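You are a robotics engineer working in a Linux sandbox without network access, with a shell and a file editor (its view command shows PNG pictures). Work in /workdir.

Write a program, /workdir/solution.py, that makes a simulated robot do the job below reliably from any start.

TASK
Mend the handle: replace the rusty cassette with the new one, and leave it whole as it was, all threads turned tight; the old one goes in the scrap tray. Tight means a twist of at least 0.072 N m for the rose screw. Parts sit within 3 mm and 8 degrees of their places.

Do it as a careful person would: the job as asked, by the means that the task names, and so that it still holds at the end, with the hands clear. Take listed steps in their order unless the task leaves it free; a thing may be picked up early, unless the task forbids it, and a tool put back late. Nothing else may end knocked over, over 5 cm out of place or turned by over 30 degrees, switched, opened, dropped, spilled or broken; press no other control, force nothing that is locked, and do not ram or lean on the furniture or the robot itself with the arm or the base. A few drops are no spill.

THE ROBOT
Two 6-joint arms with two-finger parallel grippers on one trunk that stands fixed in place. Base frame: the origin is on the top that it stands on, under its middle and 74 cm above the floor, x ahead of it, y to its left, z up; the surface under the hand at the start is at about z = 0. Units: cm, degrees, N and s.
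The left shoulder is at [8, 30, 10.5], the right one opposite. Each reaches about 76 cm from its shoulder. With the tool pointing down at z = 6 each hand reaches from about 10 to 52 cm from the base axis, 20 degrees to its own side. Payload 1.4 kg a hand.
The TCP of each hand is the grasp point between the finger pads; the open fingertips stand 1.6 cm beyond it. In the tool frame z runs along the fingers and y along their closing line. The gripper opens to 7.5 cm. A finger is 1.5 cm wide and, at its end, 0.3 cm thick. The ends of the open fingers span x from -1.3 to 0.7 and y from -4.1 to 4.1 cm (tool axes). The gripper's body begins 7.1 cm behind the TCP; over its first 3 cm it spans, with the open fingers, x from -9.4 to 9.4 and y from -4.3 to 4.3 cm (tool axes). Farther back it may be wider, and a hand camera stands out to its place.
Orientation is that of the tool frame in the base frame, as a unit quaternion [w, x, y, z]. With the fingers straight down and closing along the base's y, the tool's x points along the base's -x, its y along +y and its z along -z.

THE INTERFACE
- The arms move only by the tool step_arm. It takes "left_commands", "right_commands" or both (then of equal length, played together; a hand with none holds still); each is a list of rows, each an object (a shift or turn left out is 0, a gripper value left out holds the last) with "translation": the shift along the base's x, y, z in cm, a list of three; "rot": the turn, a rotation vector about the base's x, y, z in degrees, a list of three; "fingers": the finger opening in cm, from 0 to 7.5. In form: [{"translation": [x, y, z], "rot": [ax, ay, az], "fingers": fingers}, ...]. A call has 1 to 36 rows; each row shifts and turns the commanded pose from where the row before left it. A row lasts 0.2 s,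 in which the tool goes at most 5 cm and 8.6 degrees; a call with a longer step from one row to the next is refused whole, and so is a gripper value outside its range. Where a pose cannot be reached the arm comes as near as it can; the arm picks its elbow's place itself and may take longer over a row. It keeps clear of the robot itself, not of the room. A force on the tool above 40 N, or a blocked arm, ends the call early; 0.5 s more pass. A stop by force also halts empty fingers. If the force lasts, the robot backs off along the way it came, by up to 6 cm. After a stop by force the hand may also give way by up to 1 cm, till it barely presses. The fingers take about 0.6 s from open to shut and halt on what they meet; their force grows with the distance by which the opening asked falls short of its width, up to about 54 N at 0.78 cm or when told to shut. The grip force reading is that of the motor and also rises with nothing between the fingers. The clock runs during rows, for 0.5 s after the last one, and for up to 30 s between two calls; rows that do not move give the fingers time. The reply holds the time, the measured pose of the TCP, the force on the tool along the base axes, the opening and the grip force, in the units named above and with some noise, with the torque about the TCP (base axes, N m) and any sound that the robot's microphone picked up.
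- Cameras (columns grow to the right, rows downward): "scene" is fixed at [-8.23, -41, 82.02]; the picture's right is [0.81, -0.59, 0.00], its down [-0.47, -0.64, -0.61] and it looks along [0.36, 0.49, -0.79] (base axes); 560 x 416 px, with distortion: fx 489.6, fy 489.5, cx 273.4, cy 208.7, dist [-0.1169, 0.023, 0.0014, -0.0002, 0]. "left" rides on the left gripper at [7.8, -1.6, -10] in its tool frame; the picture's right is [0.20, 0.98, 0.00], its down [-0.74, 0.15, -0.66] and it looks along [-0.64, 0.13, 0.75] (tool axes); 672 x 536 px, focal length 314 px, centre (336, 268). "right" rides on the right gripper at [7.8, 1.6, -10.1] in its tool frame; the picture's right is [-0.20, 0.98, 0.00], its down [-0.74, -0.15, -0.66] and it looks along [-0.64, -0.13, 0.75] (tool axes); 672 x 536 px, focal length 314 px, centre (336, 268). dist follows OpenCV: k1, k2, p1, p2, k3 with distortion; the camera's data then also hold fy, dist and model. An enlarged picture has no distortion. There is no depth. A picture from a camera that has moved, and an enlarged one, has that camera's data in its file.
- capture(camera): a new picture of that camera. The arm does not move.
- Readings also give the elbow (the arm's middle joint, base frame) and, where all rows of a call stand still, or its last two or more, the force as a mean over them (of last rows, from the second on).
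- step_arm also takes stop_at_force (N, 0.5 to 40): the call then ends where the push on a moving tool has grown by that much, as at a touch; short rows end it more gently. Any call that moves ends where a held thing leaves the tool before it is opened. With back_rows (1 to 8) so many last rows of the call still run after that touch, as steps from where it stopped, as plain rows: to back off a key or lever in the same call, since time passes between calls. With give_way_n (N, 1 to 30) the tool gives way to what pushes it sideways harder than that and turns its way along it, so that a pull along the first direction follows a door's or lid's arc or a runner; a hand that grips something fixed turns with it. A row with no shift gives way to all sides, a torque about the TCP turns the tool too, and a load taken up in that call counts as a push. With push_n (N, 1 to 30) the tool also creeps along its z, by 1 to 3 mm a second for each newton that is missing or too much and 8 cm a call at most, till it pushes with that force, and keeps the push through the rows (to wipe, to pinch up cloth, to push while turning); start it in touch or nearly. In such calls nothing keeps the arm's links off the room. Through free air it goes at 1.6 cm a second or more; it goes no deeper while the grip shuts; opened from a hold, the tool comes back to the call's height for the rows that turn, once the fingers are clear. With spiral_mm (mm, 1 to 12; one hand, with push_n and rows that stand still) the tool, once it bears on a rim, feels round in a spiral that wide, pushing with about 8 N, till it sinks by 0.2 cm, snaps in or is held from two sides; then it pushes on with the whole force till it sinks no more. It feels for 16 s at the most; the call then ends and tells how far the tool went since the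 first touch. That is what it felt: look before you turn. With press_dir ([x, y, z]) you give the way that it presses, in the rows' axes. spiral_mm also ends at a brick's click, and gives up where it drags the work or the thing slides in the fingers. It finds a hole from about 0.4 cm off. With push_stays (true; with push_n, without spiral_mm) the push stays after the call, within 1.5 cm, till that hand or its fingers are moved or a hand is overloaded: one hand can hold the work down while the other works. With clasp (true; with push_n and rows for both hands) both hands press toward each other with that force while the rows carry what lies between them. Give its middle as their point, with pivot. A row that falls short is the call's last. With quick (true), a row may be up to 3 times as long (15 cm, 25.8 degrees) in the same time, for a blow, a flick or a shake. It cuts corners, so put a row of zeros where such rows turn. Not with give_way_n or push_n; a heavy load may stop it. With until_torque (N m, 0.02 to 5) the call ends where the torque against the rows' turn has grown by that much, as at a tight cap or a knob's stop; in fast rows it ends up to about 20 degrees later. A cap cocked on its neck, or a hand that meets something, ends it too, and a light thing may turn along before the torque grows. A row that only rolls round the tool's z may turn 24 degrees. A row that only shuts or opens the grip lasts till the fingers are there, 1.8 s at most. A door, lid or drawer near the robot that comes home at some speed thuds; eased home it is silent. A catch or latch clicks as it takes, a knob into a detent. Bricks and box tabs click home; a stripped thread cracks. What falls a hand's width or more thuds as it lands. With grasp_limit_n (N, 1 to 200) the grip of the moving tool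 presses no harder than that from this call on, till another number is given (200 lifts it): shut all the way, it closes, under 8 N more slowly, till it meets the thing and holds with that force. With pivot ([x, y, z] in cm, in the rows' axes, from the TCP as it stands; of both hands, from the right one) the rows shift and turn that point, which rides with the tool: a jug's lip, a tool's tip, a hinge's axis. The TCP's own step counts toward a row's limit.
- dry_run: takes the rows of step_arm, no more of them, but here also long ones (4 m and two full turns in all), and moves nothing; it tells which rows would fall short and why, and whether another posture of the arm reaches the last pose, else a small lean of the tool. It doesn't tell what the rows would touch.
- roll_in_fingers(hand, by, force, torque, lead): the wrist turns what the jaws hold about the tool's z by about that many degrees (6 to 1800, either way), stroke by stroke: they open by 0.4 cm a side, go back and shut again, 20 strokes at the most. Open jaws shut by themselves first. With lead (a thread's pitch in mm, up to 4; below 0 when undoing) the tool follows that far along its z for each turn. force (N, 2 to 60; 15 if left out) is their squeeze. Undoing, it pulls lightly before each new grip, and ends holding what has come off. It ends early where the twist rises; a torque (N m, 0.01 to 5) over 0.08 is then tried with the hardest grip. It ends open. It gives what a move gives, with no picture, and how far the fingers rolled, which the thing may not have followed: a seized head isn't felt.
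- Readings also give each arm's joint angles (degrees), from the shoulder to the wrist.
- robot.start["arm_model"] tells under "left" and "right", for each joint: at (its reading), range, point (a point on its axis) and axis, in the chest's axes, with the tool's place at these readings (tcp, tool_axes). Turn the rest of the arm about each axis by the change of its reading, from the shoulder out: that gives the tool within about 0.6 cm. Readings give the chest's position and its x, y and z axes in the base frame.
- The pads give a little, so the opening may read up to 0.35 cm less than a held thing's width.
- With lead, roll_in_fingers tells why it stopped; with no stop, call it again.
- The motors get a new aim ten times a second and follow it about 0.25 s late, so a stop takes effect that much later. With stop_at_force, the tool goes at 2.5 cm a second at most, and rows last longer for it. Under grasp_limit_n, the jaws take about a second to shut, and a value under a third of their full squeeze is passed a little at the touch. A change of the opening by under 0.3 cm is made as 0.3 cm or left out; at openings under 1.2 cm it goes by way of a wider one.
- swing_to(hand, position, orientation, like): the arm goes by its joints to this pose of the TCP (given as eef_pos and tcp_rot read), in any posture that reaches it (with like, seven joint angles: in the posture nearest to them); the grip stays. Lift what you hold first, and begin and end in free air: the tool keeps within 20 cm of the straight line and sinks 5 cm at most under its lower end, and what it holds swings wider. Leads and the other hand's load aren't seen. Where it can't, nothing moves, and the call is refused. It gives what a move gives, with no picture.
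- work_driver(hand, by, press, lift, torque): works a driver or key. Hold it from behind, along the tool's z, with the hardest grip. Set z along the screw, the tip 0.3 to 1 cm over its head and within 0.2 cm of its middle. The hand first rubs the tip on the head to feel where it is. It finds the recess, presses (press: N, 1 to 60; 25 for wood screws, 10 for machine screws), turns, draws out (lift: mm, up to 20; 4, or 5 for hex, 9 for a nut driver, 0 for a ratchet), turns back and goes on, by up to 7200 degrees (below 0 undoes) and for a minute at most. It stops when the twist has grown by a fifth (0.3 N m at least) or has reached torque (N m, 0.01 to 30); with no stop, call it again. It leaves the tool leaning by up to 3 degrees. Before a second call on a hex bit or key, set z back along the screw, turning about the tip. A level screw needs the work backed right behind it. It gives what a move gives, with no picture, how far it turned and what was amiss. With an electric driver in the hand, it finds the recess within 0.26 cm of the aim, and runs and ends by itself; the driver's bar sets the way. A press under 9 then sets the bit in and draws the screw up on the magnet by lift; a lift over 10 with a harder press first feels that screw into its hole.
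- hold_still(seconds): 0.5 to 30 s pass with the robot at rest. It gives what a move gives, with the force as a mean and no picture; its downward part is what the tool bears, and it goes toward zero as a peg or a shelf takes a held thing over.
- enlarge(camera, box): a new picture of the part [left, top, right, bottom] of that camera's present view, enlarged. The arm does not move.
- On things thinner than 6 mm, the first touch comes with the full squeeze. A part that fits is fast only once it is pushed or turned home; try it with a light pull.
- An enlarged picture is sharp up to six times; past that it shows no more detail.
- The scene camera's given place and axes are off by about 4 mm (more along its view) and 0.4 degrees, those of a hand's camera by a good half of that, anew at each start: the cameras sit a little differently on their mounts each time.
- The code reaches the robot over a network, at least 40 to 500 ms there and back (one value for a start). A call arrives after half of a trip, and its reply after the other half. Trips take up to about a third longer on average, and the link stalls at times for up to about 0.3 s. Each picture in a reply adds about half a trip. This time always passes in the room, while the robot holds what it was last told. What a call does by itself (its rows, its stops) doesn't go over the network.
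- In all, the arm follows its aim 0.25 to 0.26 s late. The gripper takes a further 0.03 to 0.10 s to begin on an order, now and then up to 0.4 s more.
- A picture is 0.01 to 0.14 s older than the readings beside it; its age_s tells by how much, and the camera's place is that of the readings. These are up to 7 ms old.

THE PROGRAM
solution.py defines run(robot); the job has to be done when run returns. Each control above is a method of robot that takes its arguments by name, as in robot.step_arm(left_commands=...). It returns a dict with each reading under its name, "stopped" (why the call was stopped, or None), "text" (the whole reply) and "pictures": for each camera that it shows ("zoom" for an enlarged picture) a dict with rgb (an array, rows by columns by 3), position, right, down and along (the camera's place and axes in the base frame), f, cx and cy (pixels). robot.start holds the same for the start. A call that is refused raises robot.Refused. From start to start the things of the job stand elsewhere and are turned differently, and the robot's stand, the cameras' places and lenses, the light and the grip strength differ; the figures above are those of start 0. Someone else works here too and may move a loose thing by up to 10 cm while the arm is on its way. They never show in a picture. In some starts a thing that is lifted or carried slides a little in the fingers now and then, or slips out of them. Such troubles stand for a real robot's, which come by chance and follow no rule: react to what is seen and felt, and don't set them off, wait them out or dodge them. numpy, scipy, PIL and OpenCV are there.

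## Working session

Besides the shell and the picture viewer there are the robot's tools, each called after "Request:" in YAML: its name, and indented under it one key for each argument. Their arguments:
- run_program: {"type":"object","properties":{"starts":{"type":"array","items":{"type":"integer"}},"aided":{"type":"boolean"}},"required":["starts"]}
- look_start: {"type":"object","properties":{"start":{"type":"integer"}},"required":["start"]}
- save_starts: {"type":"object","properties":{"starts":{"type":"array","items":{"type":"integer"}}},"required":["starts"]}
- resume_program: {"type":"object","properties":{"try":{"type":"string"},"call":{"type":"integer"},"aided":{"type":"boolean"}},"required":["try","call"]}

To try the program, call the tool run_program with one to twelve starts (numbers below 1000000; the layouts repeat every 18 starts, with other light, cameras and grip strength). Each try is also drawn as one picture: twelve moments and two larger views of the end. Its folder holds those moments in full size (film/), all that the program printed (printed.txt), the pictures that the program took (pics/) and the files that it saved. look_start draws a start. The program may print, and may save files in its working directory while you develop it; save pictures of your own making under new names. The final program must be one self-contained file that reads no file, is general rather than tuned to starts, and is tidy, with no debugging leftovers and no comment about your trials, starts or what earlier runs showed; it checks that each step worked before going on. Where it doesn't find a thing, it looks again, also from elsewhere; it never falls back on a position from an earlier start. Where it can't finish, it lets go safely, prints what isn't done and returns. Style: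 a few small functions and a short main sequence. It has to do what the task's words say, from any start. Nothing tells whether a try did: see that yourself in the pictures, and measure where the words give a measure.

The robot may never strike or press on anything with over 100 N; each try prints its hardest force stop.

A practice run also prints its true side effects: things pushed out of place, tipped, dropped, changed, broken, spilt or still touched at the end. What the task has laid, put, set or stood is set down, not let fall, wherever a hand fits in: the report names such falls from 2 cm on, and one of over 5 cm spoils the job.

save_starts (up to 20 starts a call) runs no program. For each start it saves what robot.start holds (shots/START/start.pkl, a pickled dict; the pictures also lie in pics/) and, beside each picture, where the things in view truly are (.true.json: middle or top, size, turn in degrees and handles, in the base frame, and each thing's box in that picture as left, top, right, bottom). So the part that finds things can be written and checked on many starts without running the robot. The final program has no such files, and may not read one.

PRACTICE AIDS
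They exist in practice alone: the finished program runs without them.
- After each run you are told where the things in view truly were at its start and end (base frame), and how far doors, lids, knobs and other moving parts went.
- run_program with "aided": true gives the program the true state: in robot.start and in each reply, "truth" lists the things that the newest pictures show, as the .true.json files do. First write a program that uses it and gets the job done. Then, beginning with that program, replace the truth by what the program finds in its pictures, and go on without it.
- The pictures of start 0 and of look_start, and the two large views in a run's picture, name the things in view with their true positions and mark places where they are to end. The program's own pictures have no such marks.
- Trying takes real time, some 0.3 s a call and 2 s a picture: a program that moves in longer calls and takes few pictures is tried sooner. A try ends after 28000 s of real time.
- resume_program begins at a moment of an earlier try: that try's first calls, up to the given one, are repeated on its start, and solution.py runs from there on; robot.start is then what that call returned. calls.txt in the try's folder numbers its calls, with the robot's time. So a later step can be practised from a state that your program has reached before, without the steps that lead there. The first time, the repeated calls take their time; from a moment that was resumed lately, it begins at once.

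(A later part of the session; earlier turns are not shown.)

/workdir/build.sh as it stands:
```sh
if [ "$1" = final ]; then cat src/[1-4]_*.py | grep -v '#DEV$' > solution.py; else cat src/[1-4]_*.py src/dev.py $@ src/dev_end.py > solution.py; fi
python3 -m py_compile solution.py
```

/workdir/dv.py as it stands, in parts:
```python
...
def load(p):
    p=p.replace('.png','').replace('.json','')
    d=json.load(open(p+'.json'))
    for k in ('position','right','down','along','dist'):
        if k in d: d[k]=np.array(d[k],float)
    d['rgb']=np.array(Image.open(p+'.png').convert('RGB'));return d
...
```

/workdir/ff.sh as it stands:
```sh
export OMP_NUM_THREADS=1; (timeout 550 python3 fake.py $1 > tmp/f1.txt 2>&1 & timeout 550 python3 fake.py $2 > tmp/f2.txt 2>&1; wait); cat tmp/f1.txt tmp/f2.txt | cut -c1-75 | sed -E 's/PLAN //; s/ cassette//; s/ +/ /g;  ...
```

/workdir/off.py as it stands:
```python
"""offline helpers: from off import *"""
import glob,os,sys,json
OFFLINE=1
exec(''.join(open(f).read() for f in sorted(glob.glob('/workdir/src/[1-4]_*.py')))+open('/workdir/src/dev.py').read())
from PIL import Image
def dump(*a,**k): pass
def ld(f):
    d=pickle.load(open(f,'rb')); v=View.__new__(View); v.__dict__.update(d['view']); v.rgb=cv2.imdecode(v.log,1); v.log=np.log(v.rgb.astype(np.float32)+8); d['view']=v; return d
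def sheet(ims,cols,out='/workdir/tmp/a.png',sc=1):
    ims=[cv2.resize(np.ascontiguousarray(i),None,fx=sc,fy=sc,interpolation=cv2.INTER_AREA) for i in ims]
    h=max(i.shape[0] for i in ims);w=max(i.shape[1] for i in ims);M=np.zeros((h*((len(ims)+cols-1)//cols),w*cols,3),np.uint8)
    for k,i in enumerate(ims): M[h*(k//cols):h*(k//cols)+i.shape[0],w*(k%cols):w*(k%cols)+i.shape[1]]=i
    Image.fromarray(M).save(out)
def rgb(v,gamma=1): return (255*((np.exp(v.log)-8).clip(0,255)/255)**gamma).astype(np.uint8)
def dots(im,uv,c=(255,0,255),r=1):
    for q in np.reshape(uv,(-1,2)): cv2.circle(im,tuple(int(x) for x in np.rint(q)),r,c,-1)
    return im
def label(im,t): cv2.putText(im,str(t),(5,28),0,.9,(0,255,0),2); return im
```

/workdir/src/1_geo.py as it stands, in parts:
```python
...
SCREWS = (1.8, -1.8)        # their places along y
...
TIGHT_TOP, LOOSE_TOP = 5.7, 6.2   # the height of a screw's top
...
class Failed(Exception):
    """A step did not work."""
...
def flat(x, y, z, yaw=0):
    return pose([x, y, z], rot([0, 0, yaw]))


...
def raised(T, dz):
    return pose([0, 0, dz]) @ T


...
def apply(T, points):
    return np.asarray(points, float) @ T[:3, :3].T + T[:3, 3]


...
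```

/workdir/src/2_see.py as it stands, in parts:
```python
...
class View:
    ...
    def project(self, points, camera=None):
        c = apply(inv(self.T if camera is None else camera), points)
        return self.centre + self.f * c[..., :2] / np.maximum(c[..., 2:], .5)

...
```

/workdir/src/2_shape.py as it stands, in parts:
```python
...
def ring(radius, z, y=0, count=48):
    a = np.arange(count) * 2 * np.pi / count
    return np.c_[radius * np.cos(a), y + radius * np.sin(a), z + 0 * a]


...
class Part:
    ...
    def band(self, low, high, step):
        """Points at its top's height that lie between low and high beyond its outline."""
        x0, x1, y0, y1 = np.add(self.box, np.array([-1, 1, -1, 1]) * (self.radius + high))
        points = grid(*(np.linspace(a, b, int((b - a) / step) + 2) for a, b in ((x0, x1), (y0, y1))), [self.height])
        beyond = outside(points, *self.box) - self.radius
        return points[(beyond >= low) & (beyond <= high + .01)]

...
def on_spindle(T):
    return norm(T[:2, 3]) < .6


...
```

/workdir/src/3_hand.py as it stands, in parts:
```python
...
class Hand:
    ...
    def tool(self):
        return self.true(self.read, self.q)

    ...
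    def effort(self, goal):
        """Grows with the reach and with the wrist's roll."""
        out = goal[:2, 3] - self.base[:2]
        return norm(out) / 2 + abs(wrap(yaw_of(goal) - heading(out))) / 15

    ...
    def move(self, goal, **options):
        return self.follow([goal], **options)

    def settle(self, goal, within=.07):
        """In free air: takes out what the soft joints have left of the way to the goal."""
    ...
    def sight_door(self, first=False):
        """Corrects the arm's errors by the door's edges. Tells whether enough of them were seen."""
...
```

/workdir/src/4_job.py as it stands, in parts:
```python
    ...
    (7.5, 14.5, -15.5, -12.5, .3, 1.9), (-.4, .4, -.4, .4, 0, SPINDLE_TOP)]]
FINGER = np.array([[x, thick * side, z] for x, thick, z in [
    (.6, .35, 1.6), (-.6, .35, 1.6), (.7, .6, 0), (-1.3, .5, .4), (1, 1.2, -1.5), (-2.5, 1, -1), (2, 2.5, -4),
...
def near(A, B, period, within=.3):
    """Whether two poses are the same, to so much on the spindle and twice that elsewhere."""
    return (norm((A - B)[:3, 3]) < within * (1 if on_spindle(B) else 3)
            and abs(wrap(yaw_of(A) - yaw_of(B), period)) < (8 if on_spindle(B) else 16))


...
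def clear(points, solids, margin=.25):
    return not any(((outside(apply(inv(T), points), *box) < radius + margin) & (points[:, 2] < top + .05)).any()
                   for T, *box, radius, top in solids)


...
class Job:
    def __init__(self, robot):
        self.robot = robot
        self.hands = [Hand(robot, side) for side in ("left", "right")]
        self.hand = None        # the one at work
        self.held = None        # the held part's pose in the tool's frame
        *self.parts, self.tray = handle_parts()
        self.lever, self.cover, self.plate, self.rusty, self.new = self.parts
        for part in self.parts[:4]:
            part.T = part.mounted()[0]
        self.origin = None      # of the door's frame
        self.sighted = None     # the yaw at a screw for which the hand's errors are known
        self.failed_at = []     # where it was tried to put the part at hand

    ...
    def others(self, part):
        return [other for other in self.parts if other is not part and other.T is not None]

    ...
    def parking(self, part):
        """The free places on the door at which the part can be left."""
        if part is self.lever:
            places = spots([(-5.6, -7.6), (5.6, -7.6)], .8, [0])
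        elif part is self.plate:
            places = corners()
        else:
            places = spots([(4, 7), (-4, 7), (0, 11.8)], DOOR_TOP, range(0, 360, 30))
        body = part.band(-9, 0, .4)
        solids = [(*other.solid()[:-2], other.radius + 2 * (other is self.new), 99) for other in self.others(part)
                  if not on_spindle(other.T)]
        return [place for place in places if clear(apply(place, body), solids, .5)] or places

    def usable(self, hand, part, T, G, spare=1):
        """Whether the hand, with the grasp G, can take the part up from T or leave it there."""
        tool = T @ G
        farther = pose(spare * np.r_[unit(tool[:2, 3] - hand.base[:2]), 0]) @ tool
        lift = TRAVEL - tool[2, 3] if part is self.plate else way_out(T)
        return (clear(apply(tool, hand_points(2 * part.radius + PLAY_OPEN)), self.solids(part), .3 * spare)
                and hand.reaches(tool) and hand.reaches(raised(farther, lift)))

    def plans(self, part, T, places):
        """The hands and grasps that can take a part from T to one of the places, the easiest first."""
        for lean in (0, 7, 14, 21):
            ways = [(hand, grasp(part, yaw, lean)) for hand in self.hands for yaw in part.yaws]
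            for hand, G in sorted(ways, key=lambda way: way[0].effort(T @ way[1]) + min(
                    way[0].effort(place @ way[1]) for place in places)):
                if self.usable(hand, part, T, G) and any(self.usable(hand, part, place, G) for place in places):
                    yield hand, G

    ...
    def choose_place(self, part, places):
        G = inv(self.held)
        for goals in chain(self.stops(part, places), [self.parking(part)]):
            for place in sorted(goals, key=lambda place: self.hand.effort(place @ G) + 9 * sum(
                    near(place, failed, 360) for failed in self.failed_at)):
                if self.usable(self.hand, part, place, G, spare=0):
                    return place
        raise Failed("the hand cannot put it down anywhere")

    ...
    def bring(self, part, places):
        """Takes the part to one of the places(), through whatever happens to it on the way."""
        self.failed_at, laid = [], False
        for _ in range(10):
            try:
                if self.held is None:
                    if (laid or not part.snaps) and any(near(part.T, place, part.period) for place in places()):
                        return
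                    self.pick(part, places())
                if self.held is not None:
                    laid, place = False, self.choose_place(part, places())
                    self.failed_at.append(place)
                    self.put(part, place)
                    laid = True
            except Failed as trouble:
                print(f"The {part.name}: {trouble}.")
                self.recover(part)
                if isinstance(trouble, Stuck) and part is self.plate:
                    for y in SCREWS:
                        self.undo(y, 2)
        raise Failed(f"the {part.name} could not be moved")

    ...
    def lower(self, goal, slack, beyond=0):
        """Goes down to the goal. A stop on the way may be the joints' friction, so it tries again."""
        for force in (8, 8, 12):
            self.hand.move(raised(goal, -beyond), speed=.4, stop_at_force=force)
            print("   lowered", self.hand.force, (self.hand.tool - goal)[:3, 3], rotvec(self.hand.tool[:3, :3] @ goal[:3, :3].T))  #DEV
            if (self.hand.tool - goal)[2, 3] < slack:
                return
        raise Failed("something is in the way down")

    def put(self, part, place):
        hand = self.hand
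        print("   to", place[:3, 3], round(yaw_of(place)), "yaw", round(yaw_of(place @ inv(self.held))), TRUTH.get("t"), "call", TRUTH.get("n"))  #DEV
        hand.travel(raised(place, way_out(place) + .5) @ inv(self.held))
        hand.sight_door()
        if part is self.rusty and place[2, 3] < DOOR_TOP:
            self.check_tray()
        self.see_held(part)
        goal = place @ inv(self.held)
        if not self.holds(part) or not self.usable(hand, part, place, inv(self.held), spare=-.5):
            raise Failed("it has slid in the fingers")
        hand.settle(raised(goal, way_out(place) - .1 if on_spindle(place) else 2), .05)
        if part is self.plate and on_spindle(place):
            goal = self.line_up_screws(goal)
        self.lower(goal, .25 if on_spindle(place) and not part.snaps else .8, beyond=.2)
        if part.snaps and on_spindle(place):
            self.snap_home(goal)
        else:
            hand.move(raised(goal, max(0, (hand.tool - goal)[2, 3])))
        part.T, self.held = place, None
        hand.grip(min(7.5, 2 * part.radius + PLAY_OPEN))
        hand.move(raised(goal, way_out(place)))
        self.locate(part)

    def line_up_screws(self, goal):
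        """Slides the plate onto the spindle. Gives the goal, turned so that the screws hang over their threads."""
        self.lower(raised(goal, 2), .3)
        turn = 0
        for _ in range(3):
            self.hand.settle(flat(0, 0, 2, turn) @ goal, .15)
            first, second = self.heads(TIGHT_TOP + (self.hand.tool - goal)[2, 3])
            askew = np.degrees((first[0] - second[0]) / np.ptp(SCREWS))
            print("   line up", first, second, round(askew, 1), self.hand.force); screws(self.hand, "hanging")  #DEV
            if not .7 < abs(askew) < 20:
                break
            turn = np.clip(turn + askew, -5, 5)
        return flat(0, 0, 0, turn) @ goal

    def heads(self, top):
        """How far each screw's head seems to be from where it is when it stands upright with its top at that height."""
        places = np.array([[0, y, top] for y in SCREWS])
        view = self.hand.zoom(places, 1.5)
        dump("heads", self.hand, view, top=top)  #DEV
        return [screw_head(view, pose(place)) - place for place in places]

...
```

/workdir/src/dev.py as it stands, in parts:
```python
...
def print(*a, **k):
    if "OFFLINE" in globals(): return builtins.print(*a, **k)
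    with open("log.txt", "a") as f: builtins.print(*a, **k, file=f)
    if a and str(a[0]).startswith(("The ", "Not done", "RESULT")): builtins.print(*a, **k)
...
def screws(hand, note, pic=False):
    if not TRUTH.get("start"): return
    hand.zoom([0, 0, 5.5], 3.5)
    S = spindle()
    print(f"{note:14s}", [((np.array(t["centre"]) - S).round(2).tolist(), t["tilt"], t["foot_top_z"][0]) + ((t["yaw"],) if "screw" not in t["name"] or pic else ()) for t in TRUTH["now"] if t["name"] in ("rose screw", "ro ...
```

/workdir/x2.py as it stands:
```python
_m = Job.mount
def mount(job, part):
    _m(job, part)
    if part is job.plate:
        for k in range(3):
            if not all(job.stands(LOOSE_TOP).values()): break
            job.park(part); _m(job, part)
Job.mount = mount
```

```bash
cd /workdir; sed -n '/STEP 15/,$p' runs/031_start14/log.txt | grep -v "door " | sed 's/array//g' | cut -c1-200 | head -30; echo; sed -n '/STEP 8/,/STEP 12/p' runs/031_start11/log.txt | grep -v "door \|back" | sed 's/array//g' | cut -c1-170 | head -60; python3 - <<'E'
from off import *
ims=[]
for r in ['runs/031_start11','runs/031_start14']:
    for f in sorted(glob.glob(r+'/d*_heads.pkl'))[:6]:
        d=ld(f); v=d['view']; im=rgb(v,.7)
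        for y in SCREWS: dots(im,v.project(ring(.36,d['top'],y,16)))
        ims.append(label(im,f[14:-10]))
sheet(ims,4,sc=.55)
E
```

```text
=== STEP 15 stands after call 437 t 678.5
HEADS 6.2 [([0.65, 0.3 , 0.  ]), ([0.02, 0.  , 0.  ])]
truly          [([0.0, 0.0, 4.0], 0, 3.5, 90.0), ([0.0, 0.0, 4.9], 0, 4.5, -90.0), ([0.2, 1.9, 4.9], 17, 3.4, 19.0), ([0.0, -1.8, 4.7], 0, 3.3, -117.0)] [0.3 0.1 0.4]
=== STEP 16 stands after call 441 t 680.5
HEADS 6.2 [([nan, nan, nan]), ([-0.,  0.,  0.])]
truly          [([0.0, 0.0, 4.0], 0, 3.5, 90.0), ([0.0, 0.0, 4.9], 0, 4.5, -90.0), ([0.2, 1.9, 4.9], 17, 3.4, 19.0), ([0.0, -1.8, 4.7], 0, 3.3, -117.0)] [ 0.8 -0.5  0.8]
=== STEP 17 tighten after call 445 t 682.3
SCREW 1.8 right 64.0 -88.0 682.3 call 445
   stop: stopped in row 5 (right hand): the force on the tool changed by as much as was a [0.04 1.82 7.08]
   touch [-0.7 -1.   0. ] [0.04 1.82 7.08]
stood          [([0.0, 0.0, 4.0], 0, 3.5, 90.0), ([0.0, 0.0, 4.9], 0, 4.5, -90.0), ([0.2, 1.8, 4.9], 16, 3.4), ([0.0, -1.8, 4.7], 0, 3.3)] [0.72 0.96 0.14]
     [0.12 0.03 0.57] 5.78 [1.9 0.1 8.8] 0.03 0.0 712.5
     [ 0.44 -0.37  0.46] 5.78 [ 3.8 -1.9 12.6] 0.03 0.0 721.7
     [ 0.12 -0.05  0.62] 5.78 [ 2.1  1.  12.7] 0.02 0.0 729.8
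RESULT failed the fingers have lost the screw 729.8

PLAN plate right yaw 45 lean 0 430.4 call 172
   see plate [0.  0.  4.5] 0 -> [-0.01 -0.01  0.04] [ 0.1  0.2 -0.2] 0.89 | err [-0. -0.  0.] -0 
   lowered [ 0.  -0.2  0.2] [ 0.06 -0.07  0.05] [-0.06 -0.21 -0.16]
   gripped 4.85 [-0.1   0.02  0.02] [-0.05  0.03  0.04]
   lifted 4.85 [ 0.4 -0.3 -0.6] [-0.01  0.03  0.25]
   to [ 6.44 -5.44  3.5 ] -45 yaw 0 453.6 call 184
   see plate [ 6.64 -5.51  6.96] -45 -> [-0.15 -0.01 -0.02] [-0.4  0.1  0.2] 0.85 | err [ 0.1 -0.  -0.1] 0 
   lowered [0.9 0.8 2.1] [ 0.05 -0.02 -0.13] [-0.24 -0.23  0.19]
   see plate [ 6.44 -5.44  3.5 ] -45 -> [ 0.13  0.01 -0.04] [0.1 0.3 0.2] 0.91 | err [ 0.1 -0.  -0. ] 0 
=== STEP 9 bring after call 193 t 466.6
PLAN rusty cassette left yaw 0 lean 0 466.6 call 193
   see rusty cassette [0.  0.  3.5] 0 -> [-0.   -0.02  0.09] [0.1 0.1 0. ] 0.91 | err [-0.  -0.   0.1] 0 
   lowered [-0.7  0.7  0.2] [-0.04  0.1   0.01] [ 0.07  0.05 -0.26]
   gripped 4.73 [0.05 0.02 0.38] [-0.05 -0.05  0.05]
   lifted 4.73 [ 0.2 -0.3 -1.1] [-0.12 -0.01  0.1 ]
   to [ 7.9 32.9  0.4] 0 yaw 0 490.8 call 205
   see tray [ 7.9 32.9  0. ] 90 -> [ 0.2 -0.2  0. ] [0. 0. 0.] [11.6  9.2] | err [-0.2 -0.2  0. ] 0 
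   see rusty cassette [ 7.98 32.86  3.94] 0 -> [-0.13  0.05  0.02] [-0.1  0.2 -0.2] 0.84 | err [-0.  -0.2 -0.1] 0 
   lowered [ 0.9 -0.6  4. ] [ 0.05 -0.01 -0.14] [ 0.03  0.03 -0.07]
   see rusty cassette [ 7.9 32.9  0.4] -0 -> [ 0.02  0.06 -0.08] [ 0.8  0.5 -0. ] 0.98 | err [-0.1 -0.1 -0.1] -0 
=== STEP 10 bring after call 217 t 508.8
PLAN new cassette right yaw 78 lean 0 508.8 call 217
   see new cassette [ -9.3  -13.25   0.2 ] 33 -> None 0.07 | err None [([12.0, -10.4, 0.5], 124.0, 0)]
The new cassette: it is not where it was.
   see new cassette [ -9.3  -13.25   0.2 ] 33 -> None 0.04 | err None [([12.0, -10.4, 0.5], 124.0, 0)]
   see new cassette [0.  0.  3.5] 0 -> None 0.14 | err None [([12.0, -10.4, 0.5], 124.0, 0)]
   see new cassette [-15.9   -8.15   0.  ] 33 -> [0.12 0.04 0.19] [-0.2  0.2  0.6] 0.98 | err [ 0.2 -0.2  0.2] -0 
PLAN new cassette right yaw 79 lean 0 527.7 call 231
   see new cassette [-15.78  -8.11   0.19] 34 -> [-0.2   0.14  0.04] [ 0.2 -0.1  0.1] 0.98 | err [ 0.  -0.1  0.2] -0 
   lowered [ 0.5  0.3 -0.5] [ 0.   -0.01 -0.02] [ 0.23  0.07 -0.09]
   gripped 4.74 [ 0.04 -0.33 -0.08] [-0.02  0.01  0.03]
   lifted 4.74 [ 0.3 -0.5 -0.9] [-0.08  0.02  0.22]
   to [0.  0.  3.5] 0 yaw 45 546.5 call 240
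   see new cassette [0.16 0.1  9.36] 0 -> [ 0.03 -0.01 -0.01] [-0.  -0.3  0. ] 0.88 | err [-0.  -0.   0.1] 0 
   lowered [0.9 2.8 4.7] [ 0.02 -0.1   0.02] [ 0.35 -0.04 -0.38]
   see new cassette [0.  0.  3.5] 0 -> [ 0.   -0.07  0.09] [-0.   0.1 -0.2] 0.87 | err [ 0.  -0.1  0.1] -0 
=== STEP 11 bring after call 252 t 565.9
PLAN plate right yaw 0 lean 0 565.9 call 252
   see plate [ 6.57 -5.43  3.46] -45 -> [ 0.02 -0.01 -0.01] [-0.   0.   0.2] 0.91 | err [ 0.1 -0.  -0.1] 0 
   lowered [-0.5  0.4  0.8] [-0.08 -0.02 -0.01] [-0.26  0.08  0.03]
   gripped 4.85 [-0.18 -0.35  0.36] [-0.1   0.09  0.05]
   lifted 4.85 [-0.9 -1.6 -2. ] [-0.03  0.01  0.16]
   to [0.  0.  4.5] 0 yaw 45 584.3 call 263
   see plate [-0.05  0.1   9.31] -0 -> [-0.11 -0.12 -0.02] [-0.2 -0.  -0.2] 0.89 | err [ 0.  -0.   0.1] -0 
   lowered [-0.4 -0.3 -0.4] [-0.01  0.03  0.09] [ 0.21  0.12 -0.02]
   line up [-0.03  0.08  0.  ] [-0.05  0.1   0.  ] 0.4 [-0.4 -0.3 -0.4]
hanging        [([0.0, 0.0, 4.0], 0, 3.5, 90.0), ([0.0, 0.0, 7.0], 0, 6.6, -90.0), ([0.0, 1.9, 6.4], 0, 4.9), ([0.0, -1.7, 6.4], 0, 4.9)] [-0.4 -0.3 -0.4]
   lowered [0.9 2.3 5.5] [ 0.    0.01 -0.  ] [ 0.22  0.12 -0.02]
   see plate [0.  0.  4.5] 0 -> [-0.05 -0.    0.04] [0.1 0.2 0.2] 0.81 | err [-0.1 -0.   0. ] 0 
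=== STEP 12 stands after call 275 t 601.2
```

View /workdir/tmp/a.png

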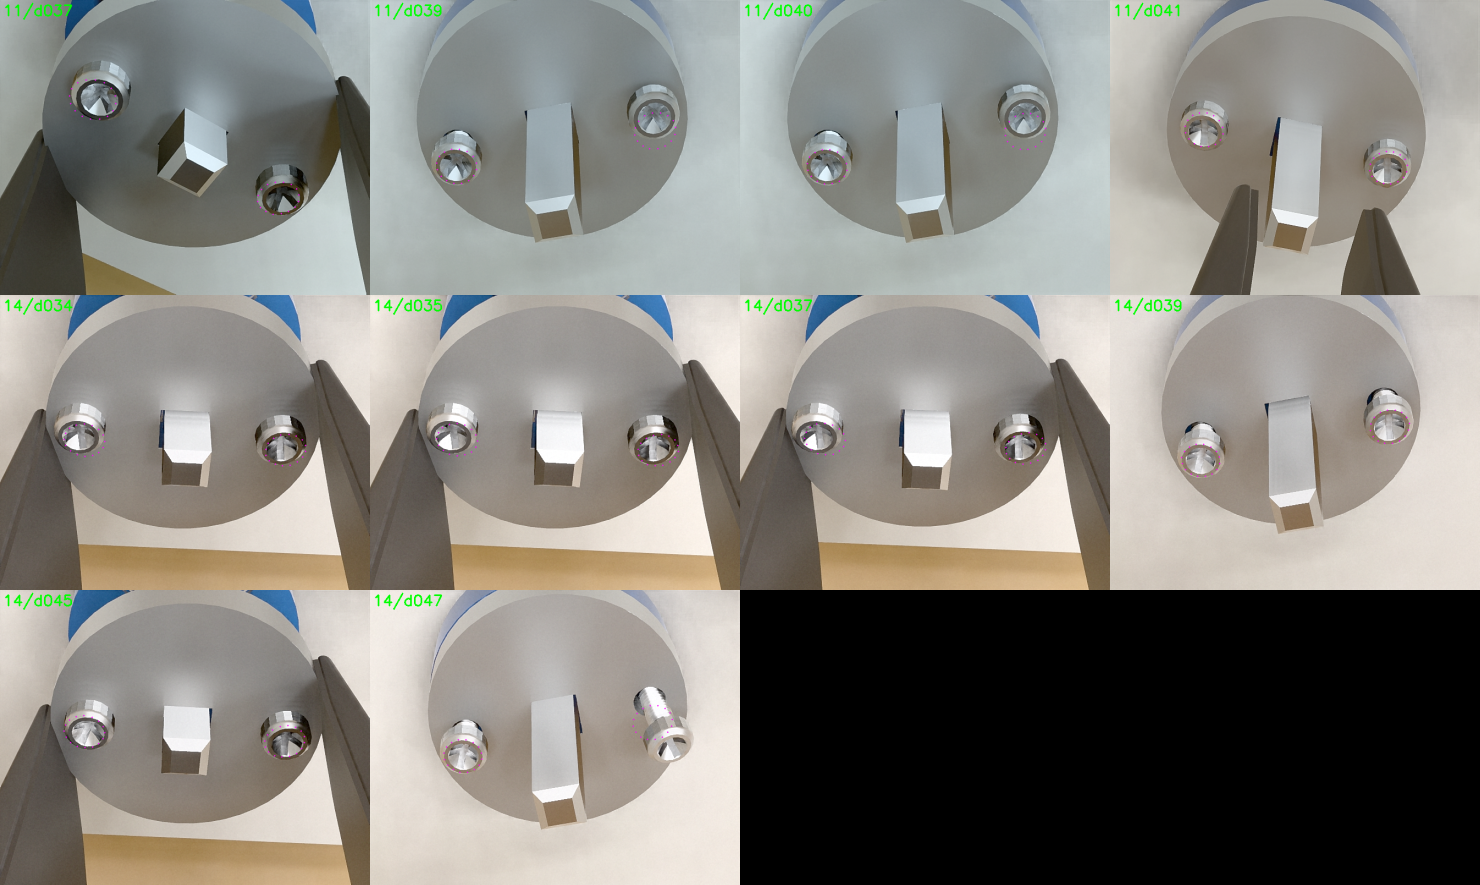

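```bash
cd /workdir; ls runs/031_start14/ | grep -n "wide\|locate" | tr '\n' ' '; ls runs/031_start14/pics | tail -5; ls runs/031_start14/film; python3 - <<'E'
from off import *
ims=[]
for f in sorted(glob.glob('runs/031_start14/d*_wide.pkl')):
    d=ld(f); v=d['view']
    if d['part']=='new cassette': ims.append(label(rgb(v,.7),f[14:-4]))
for f in sorted(glob.glob('runs/031_start14/pics/*right.png')):
    n=int(os.path.basename(f)[:3]); j=json.load(open(f[:-4]+'.json'))
    if abs(j['position'][1]+15)<3 and j['position'][2]<17.5: ims.append(label(np.array(Image.open(f).convert('RGB')),n))
ims.append(np.array(Image.open(sorted(glob.glob('runs/031_start14/pics/*scene.png'))[-1]).convert('RGB')))
sheet(ims[:6],3,sc=.75)
E
```

```text
8:d007_wide.pkl 9:d008_locate.pkl 11:d010_wide.pkl 12:d011_locate.pkl 13:d012_locate.pkl 15:d014_locate.pkl 16:d015_locate.pkl 18:d017_locate.pkl 19:d018_locate.pkl 21:d020_locate.pkl 22:d021_locate.pkl 24:d023_locate.pkl 26:d025_locate.pkl 27:d026_locate.pkl 28:d027_wide.pkl 29:d028_locate.pkl 30:d029_locate.pkl 32:d031_locate.pkl 33:d032_locate.pkl 39:d038_locate.pkl 41:d040_locate.pkl 43:d042_locate.pkl 44:d043_locate.pkl 47:d046_locate.pkl 503_right.png
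510_right.json
510_right.png
517_right.json
517_right.png
00_0s.png
01_32s.png
02_55s.png
03_92s.png
04_135s.png
05_174s.png
06_249s.png
07_308s.png
08_427s.png
09_586s.png
10_649s.png
11_730s.png
```

View /workdir/tmp/a.png

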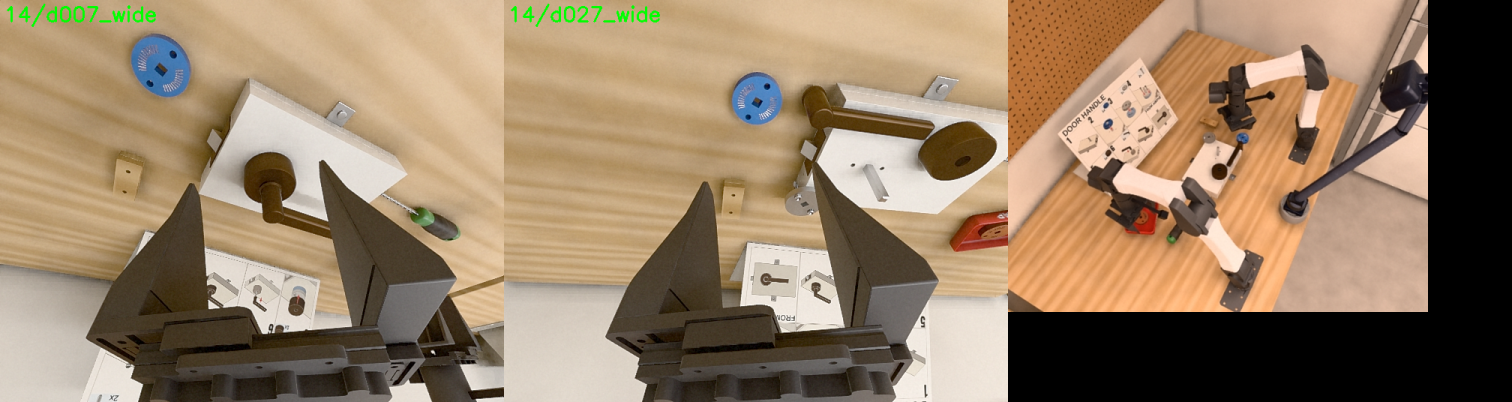

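```bash
cd /workdir; python3 - <<'E'
def rep(a,b):
    global s
    assert s.count(a)>=1,a
    s=s.replace(a,b)
def block(a,b,new):
    global s
    i=s.index(a); j=s.index(b,i); s=s[:i]+new+s[j:]
s=open('src/4_job.py').read()
block('FINGER = ','BODY = ','''FINGER = np.array([[x, thick * side, z] for z, thick, back, front in [
    (1.6, .35, -.6, .6), (.4, .6, -1.5, .7), (-1, 1.1, -2.8, 1), (-2.5, 1.8, -4, 1.5), (-4, 2.5, -5, 2)]
    for x in np.linspace(back, front, 5) for side in (0, 1)])
''')
block('''        body = part.band(-9, 0, .4)
        solids''','''    def usable''','''        body = part.band(-9, 0, .4)
        for room in (5, 2, 0):  # for the hand that takes the new cassette
            solids = [(other.T, *other.box, other.radius + room * (other is self.new), 99)
                      for other in self.others(part) if not on_spindle(other.T)]
            if free := [place for place in places if clear(apply(place, body), solids, .5)]:
                return free
        raise Failed("there is no room for it")

    def cost(self, hand, tool):
        """The effort of a pose of the tool, which is more where it was tried in vain."""
        return hand.effort(tool) + 6 * sum(norm((tool - tried)[:3, 3]) < 1 and norm(tool[:, 0] - tried[:, 0]) < .4
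                                           for tried in self.tried)

''')
rep('''key=lambda way: way[0].effort(T @ way[1]) + min(
                    way[0].effort(place @ way[1]) for place in places)):''','''key=lambda way: self.cost(way[0], T @ way[1]) + min(
                    way[0].effort(place @ way[1]) for place in places)):''')
rep('''key=lambda place: self.hand.effort(place @ G) + 9 * sum(
                    near(place, failed, 360) for failed in self.failed_at)):''','''key=lambda place: self.cost(self.hand, place @ G)):''')
rep('''        self.failed_at = []     # where it was tried to put the part at hand''','''        self.tried = []         # poses of the tool that something was in the way of''')
rep('''        self.failed_at, laid = [], False''','''        self.tried, laid = [], False''')
rep('''                    laid, place = False, self.choose_place(part, places())
                    self.failed_at.append(place)
                    self.put(part, place)
''','''                    laid = False
                    self.put(part, self.choose_place(part, places()))
''')
rep('''        raise Failed("something is in the way down")''','''        self.tried.append(goal)
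        raise Failed("something is in the way down")''')
block('    def line_up_screws','    def heads','''    def line_up_screws(self, goal, height):
        """Lowers the plate to that height over the goal. Gives the goal at which its screws meet their threads."""
        hand = self.hand
        self.lower(raised(goal, height), .3)
        hand.sight_door()
        for _ in range(4):
            height = (hand.tool - goal)[2, 3]
            first, second = self.heads(TIGHT_TOP + height)
            shift, turn = -(first + second) / 2, np.degrees((first - second)[0] / np.ptp(SCREWS))
            print("   line up", round(height, 2), first[:2], second[:2], round(turn, 1), hand.force); screws(hand, "hanging")  #DEV
            if not norm(shift) < .4:
                break
            goal = flat(*shift, np.clip(turn, -3, 3)) @ raised(hand.tool, -height)
            if norm(shift) < .04 and abs(turn) < 1:
                break
            hand.settle(raised(goal, height), .03)
        return goal

''')
rep('''            goal = self.line_up_screws(goal)
''','''            goal = self.line_up_screws(self.line_up_screws(goal, 2), .9)
            self.hand.move(raised(goal, .45), speed=.1); print("   entered", (hand.tool - goal)[:3, 3], self.heads(LOOSE_TOP), hand.force); screws(hand, "entered")  #DEV
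''')
open('src/4_job.py','w').write(s)
E
sh build.sh x2.py; sh ff.sh "0 1 2 3 4 5 6 7 8" "9 10 11 12 13 14 15 16 17" | grep -v "^==.*bad 0" | sed 's/lever right 90 | to \[-5 -7\] 0 90|//; s/|cover[^|]*|[^|]*|lever right 90 | to \[0 0\] 0 90|$//' | cut -c1-230
```

```text
cover right 45 | to [-4 7] 30 75|plate right 45 | to [ 6 -5] -45 0|rusty left -75 lean 14| to [10 28] 44 -31|new right -5 | to [0 0] -180 45|plate right 0 | to [0 0] 0 45
cover right 60 | to [-4 7] 0 60|plate left -165 | to [-6 14] -225 -30|rusty left -15 | to [10 30] 14 -1|new right 24 | to [0 0] -180 45|plate left -30 | to [0 0] 0 -165
cover right 15 | to [-4 7] 30 45|plate right 30 | to [-6 14] -45 -15|rusty right 30 | to [ 0 11] 0 30|rusty left -90 lean 21| to [16 25] 68 -22|new right -43 | to [0 0] 0 60|plate right -15 | to [0 0] 0 30
cover right 30 | to [-4 7] 30 60|plate right 45 | to [ 6 -5] -45 0|rusty right 45 lean 21| to [ 8 35] 22 67|new right -28 | to [0 0] 0 -30|plate right 0 | to [0 0] 0 45
lever right 90 | to [ 5 -7] 0 90|cover right 60 | to [-4 7] 0 60|plate left -165 | to [-6 14] -225 -30|rusty left -90 | to [ 8 23] 69 -21|new right 84 | to [0 0] 0 45|plate left -30 | to [0 0] 0 -165
cover right 45 | to [-4 7] 0 45|plate right 0 | to [ 6 -5] -45 -45|rusty left -60 lean 14| to [13 31] 45 -15|new right -27 | to [0 0] 0 45|plate right -60 | to [0 0] 0 -15
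cover right 45 | to [-4 7] 0 45|plate right 0 | to [ 6 -5] -45 -45|rusty left -60 lean 14| to [14 17] 36 -24|new right 62 | to [0 0] -180 30|plate right -45 | to [0 0] 0 0
cover right 45 | to [-4 7] 0 45|plate right 0 | to [ 6 -5] -45 -45|rusty left -60 lean 14| to [12 30] 41 -19|new right 20 | to [0 0] -180 -255|plate right -60 | to [0 0] 0 -15
cover right 60 | to [-4 7] 0 60|plate left -165 | to [-6 14] -225 -30|rusty left -90 | to [12 30] 83 -7|new right 11 | to [0 0] -180 15|plate left -30 | to [0 0] 0 -165
lever right 90 | to [ 5 -7] 0 90|cover right 45 | to [-4 7] 0 45|plate right 45 lean 14| to [-6 14] -45 0|rusty left -45 lean 14| to [ 8 27] 34 -11|new right -83 | to [0 0] 0 30|plate right 0 lean 14| to [0 0] 0 45
cover right 45 | to [-4 7] 0 45|plate right 30 | to [ 6 -5] -45 -15|rusty left -60 lean 21| to [10 31] 51 -9|new right -270 | to [0 0] -180 15|plate right -30 | to [0 0] 0 15
lever right 90 | to [ 5 -7] 0 90|cover right 60 | to [-4 7] 0 60|plate left -165 | to [-6 14] -225 -30|rusty left -90 | to [ 8 32] 90 0|new right 78 | to [0 0] -180 45|plate left -30 | to [0 0] 0 -165
cover right 15 | to [-4 7] 30 45|plate right 15 | to [ 6 14] 45 60|rusty right 15 | to [10 23] 30 45|new right -3 | to [0 0] 0 30|plate right 60 | to [0 0] 0 15
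lever right 90 | to [ 5 -7] 0 90|cover right 15 | to [-4 7] 30 45|plate right 30 | to [-6 14] -45 -15|rusty right 30 | to [4 7] 0 30|rusty left -45 lean 21| to [ 8 32] 20 -25|new right 44 | to [0 0] 0 -15|plate right -15 | to [0 0
lever right 90 | to [ 5 -7] 0 90|cover right 45 | to [-4 7] 0 45|plate right 45 lean 14| to [-6 14] -45 0|rusty left -60 lean 14| to [12 33] 53 -7|new right 69 | to [0 0] -180 0|plate right 0 lean 14| to [0 0] 0 45
cover right 60 | to [-4 7] 0 60|plate left -165 | to [-6 14] -225 -30|rusty left -90 | to [13 32] 87 -3|new right 33 | to [0 0] 0 15|plate left -30 | to [0 0] 0 -165
lever left -90 lean 7| to [-5 -7] 0 -90|cover left -90 | to [ 0 11] 60 -30|plate left -135 | to [-6 14] -225 0|rusty left -45 | to [16 29] 46 1|new right 8 | to [0 0] 0 -195|plate left -30 | to [0 0] 0 -165|cover left -30 | to [0 
cover right 15 | to [-4 7] 30 45|plate right 45 | to [ 6 -5] -45 0|rusty right 30 | to [4 7] 0 30|rusty left -60 lean 21| to [17 29] 32 -28|new right 44 | to [0 0] -180 15|plate right 0 | to [0 0] 0 45
```

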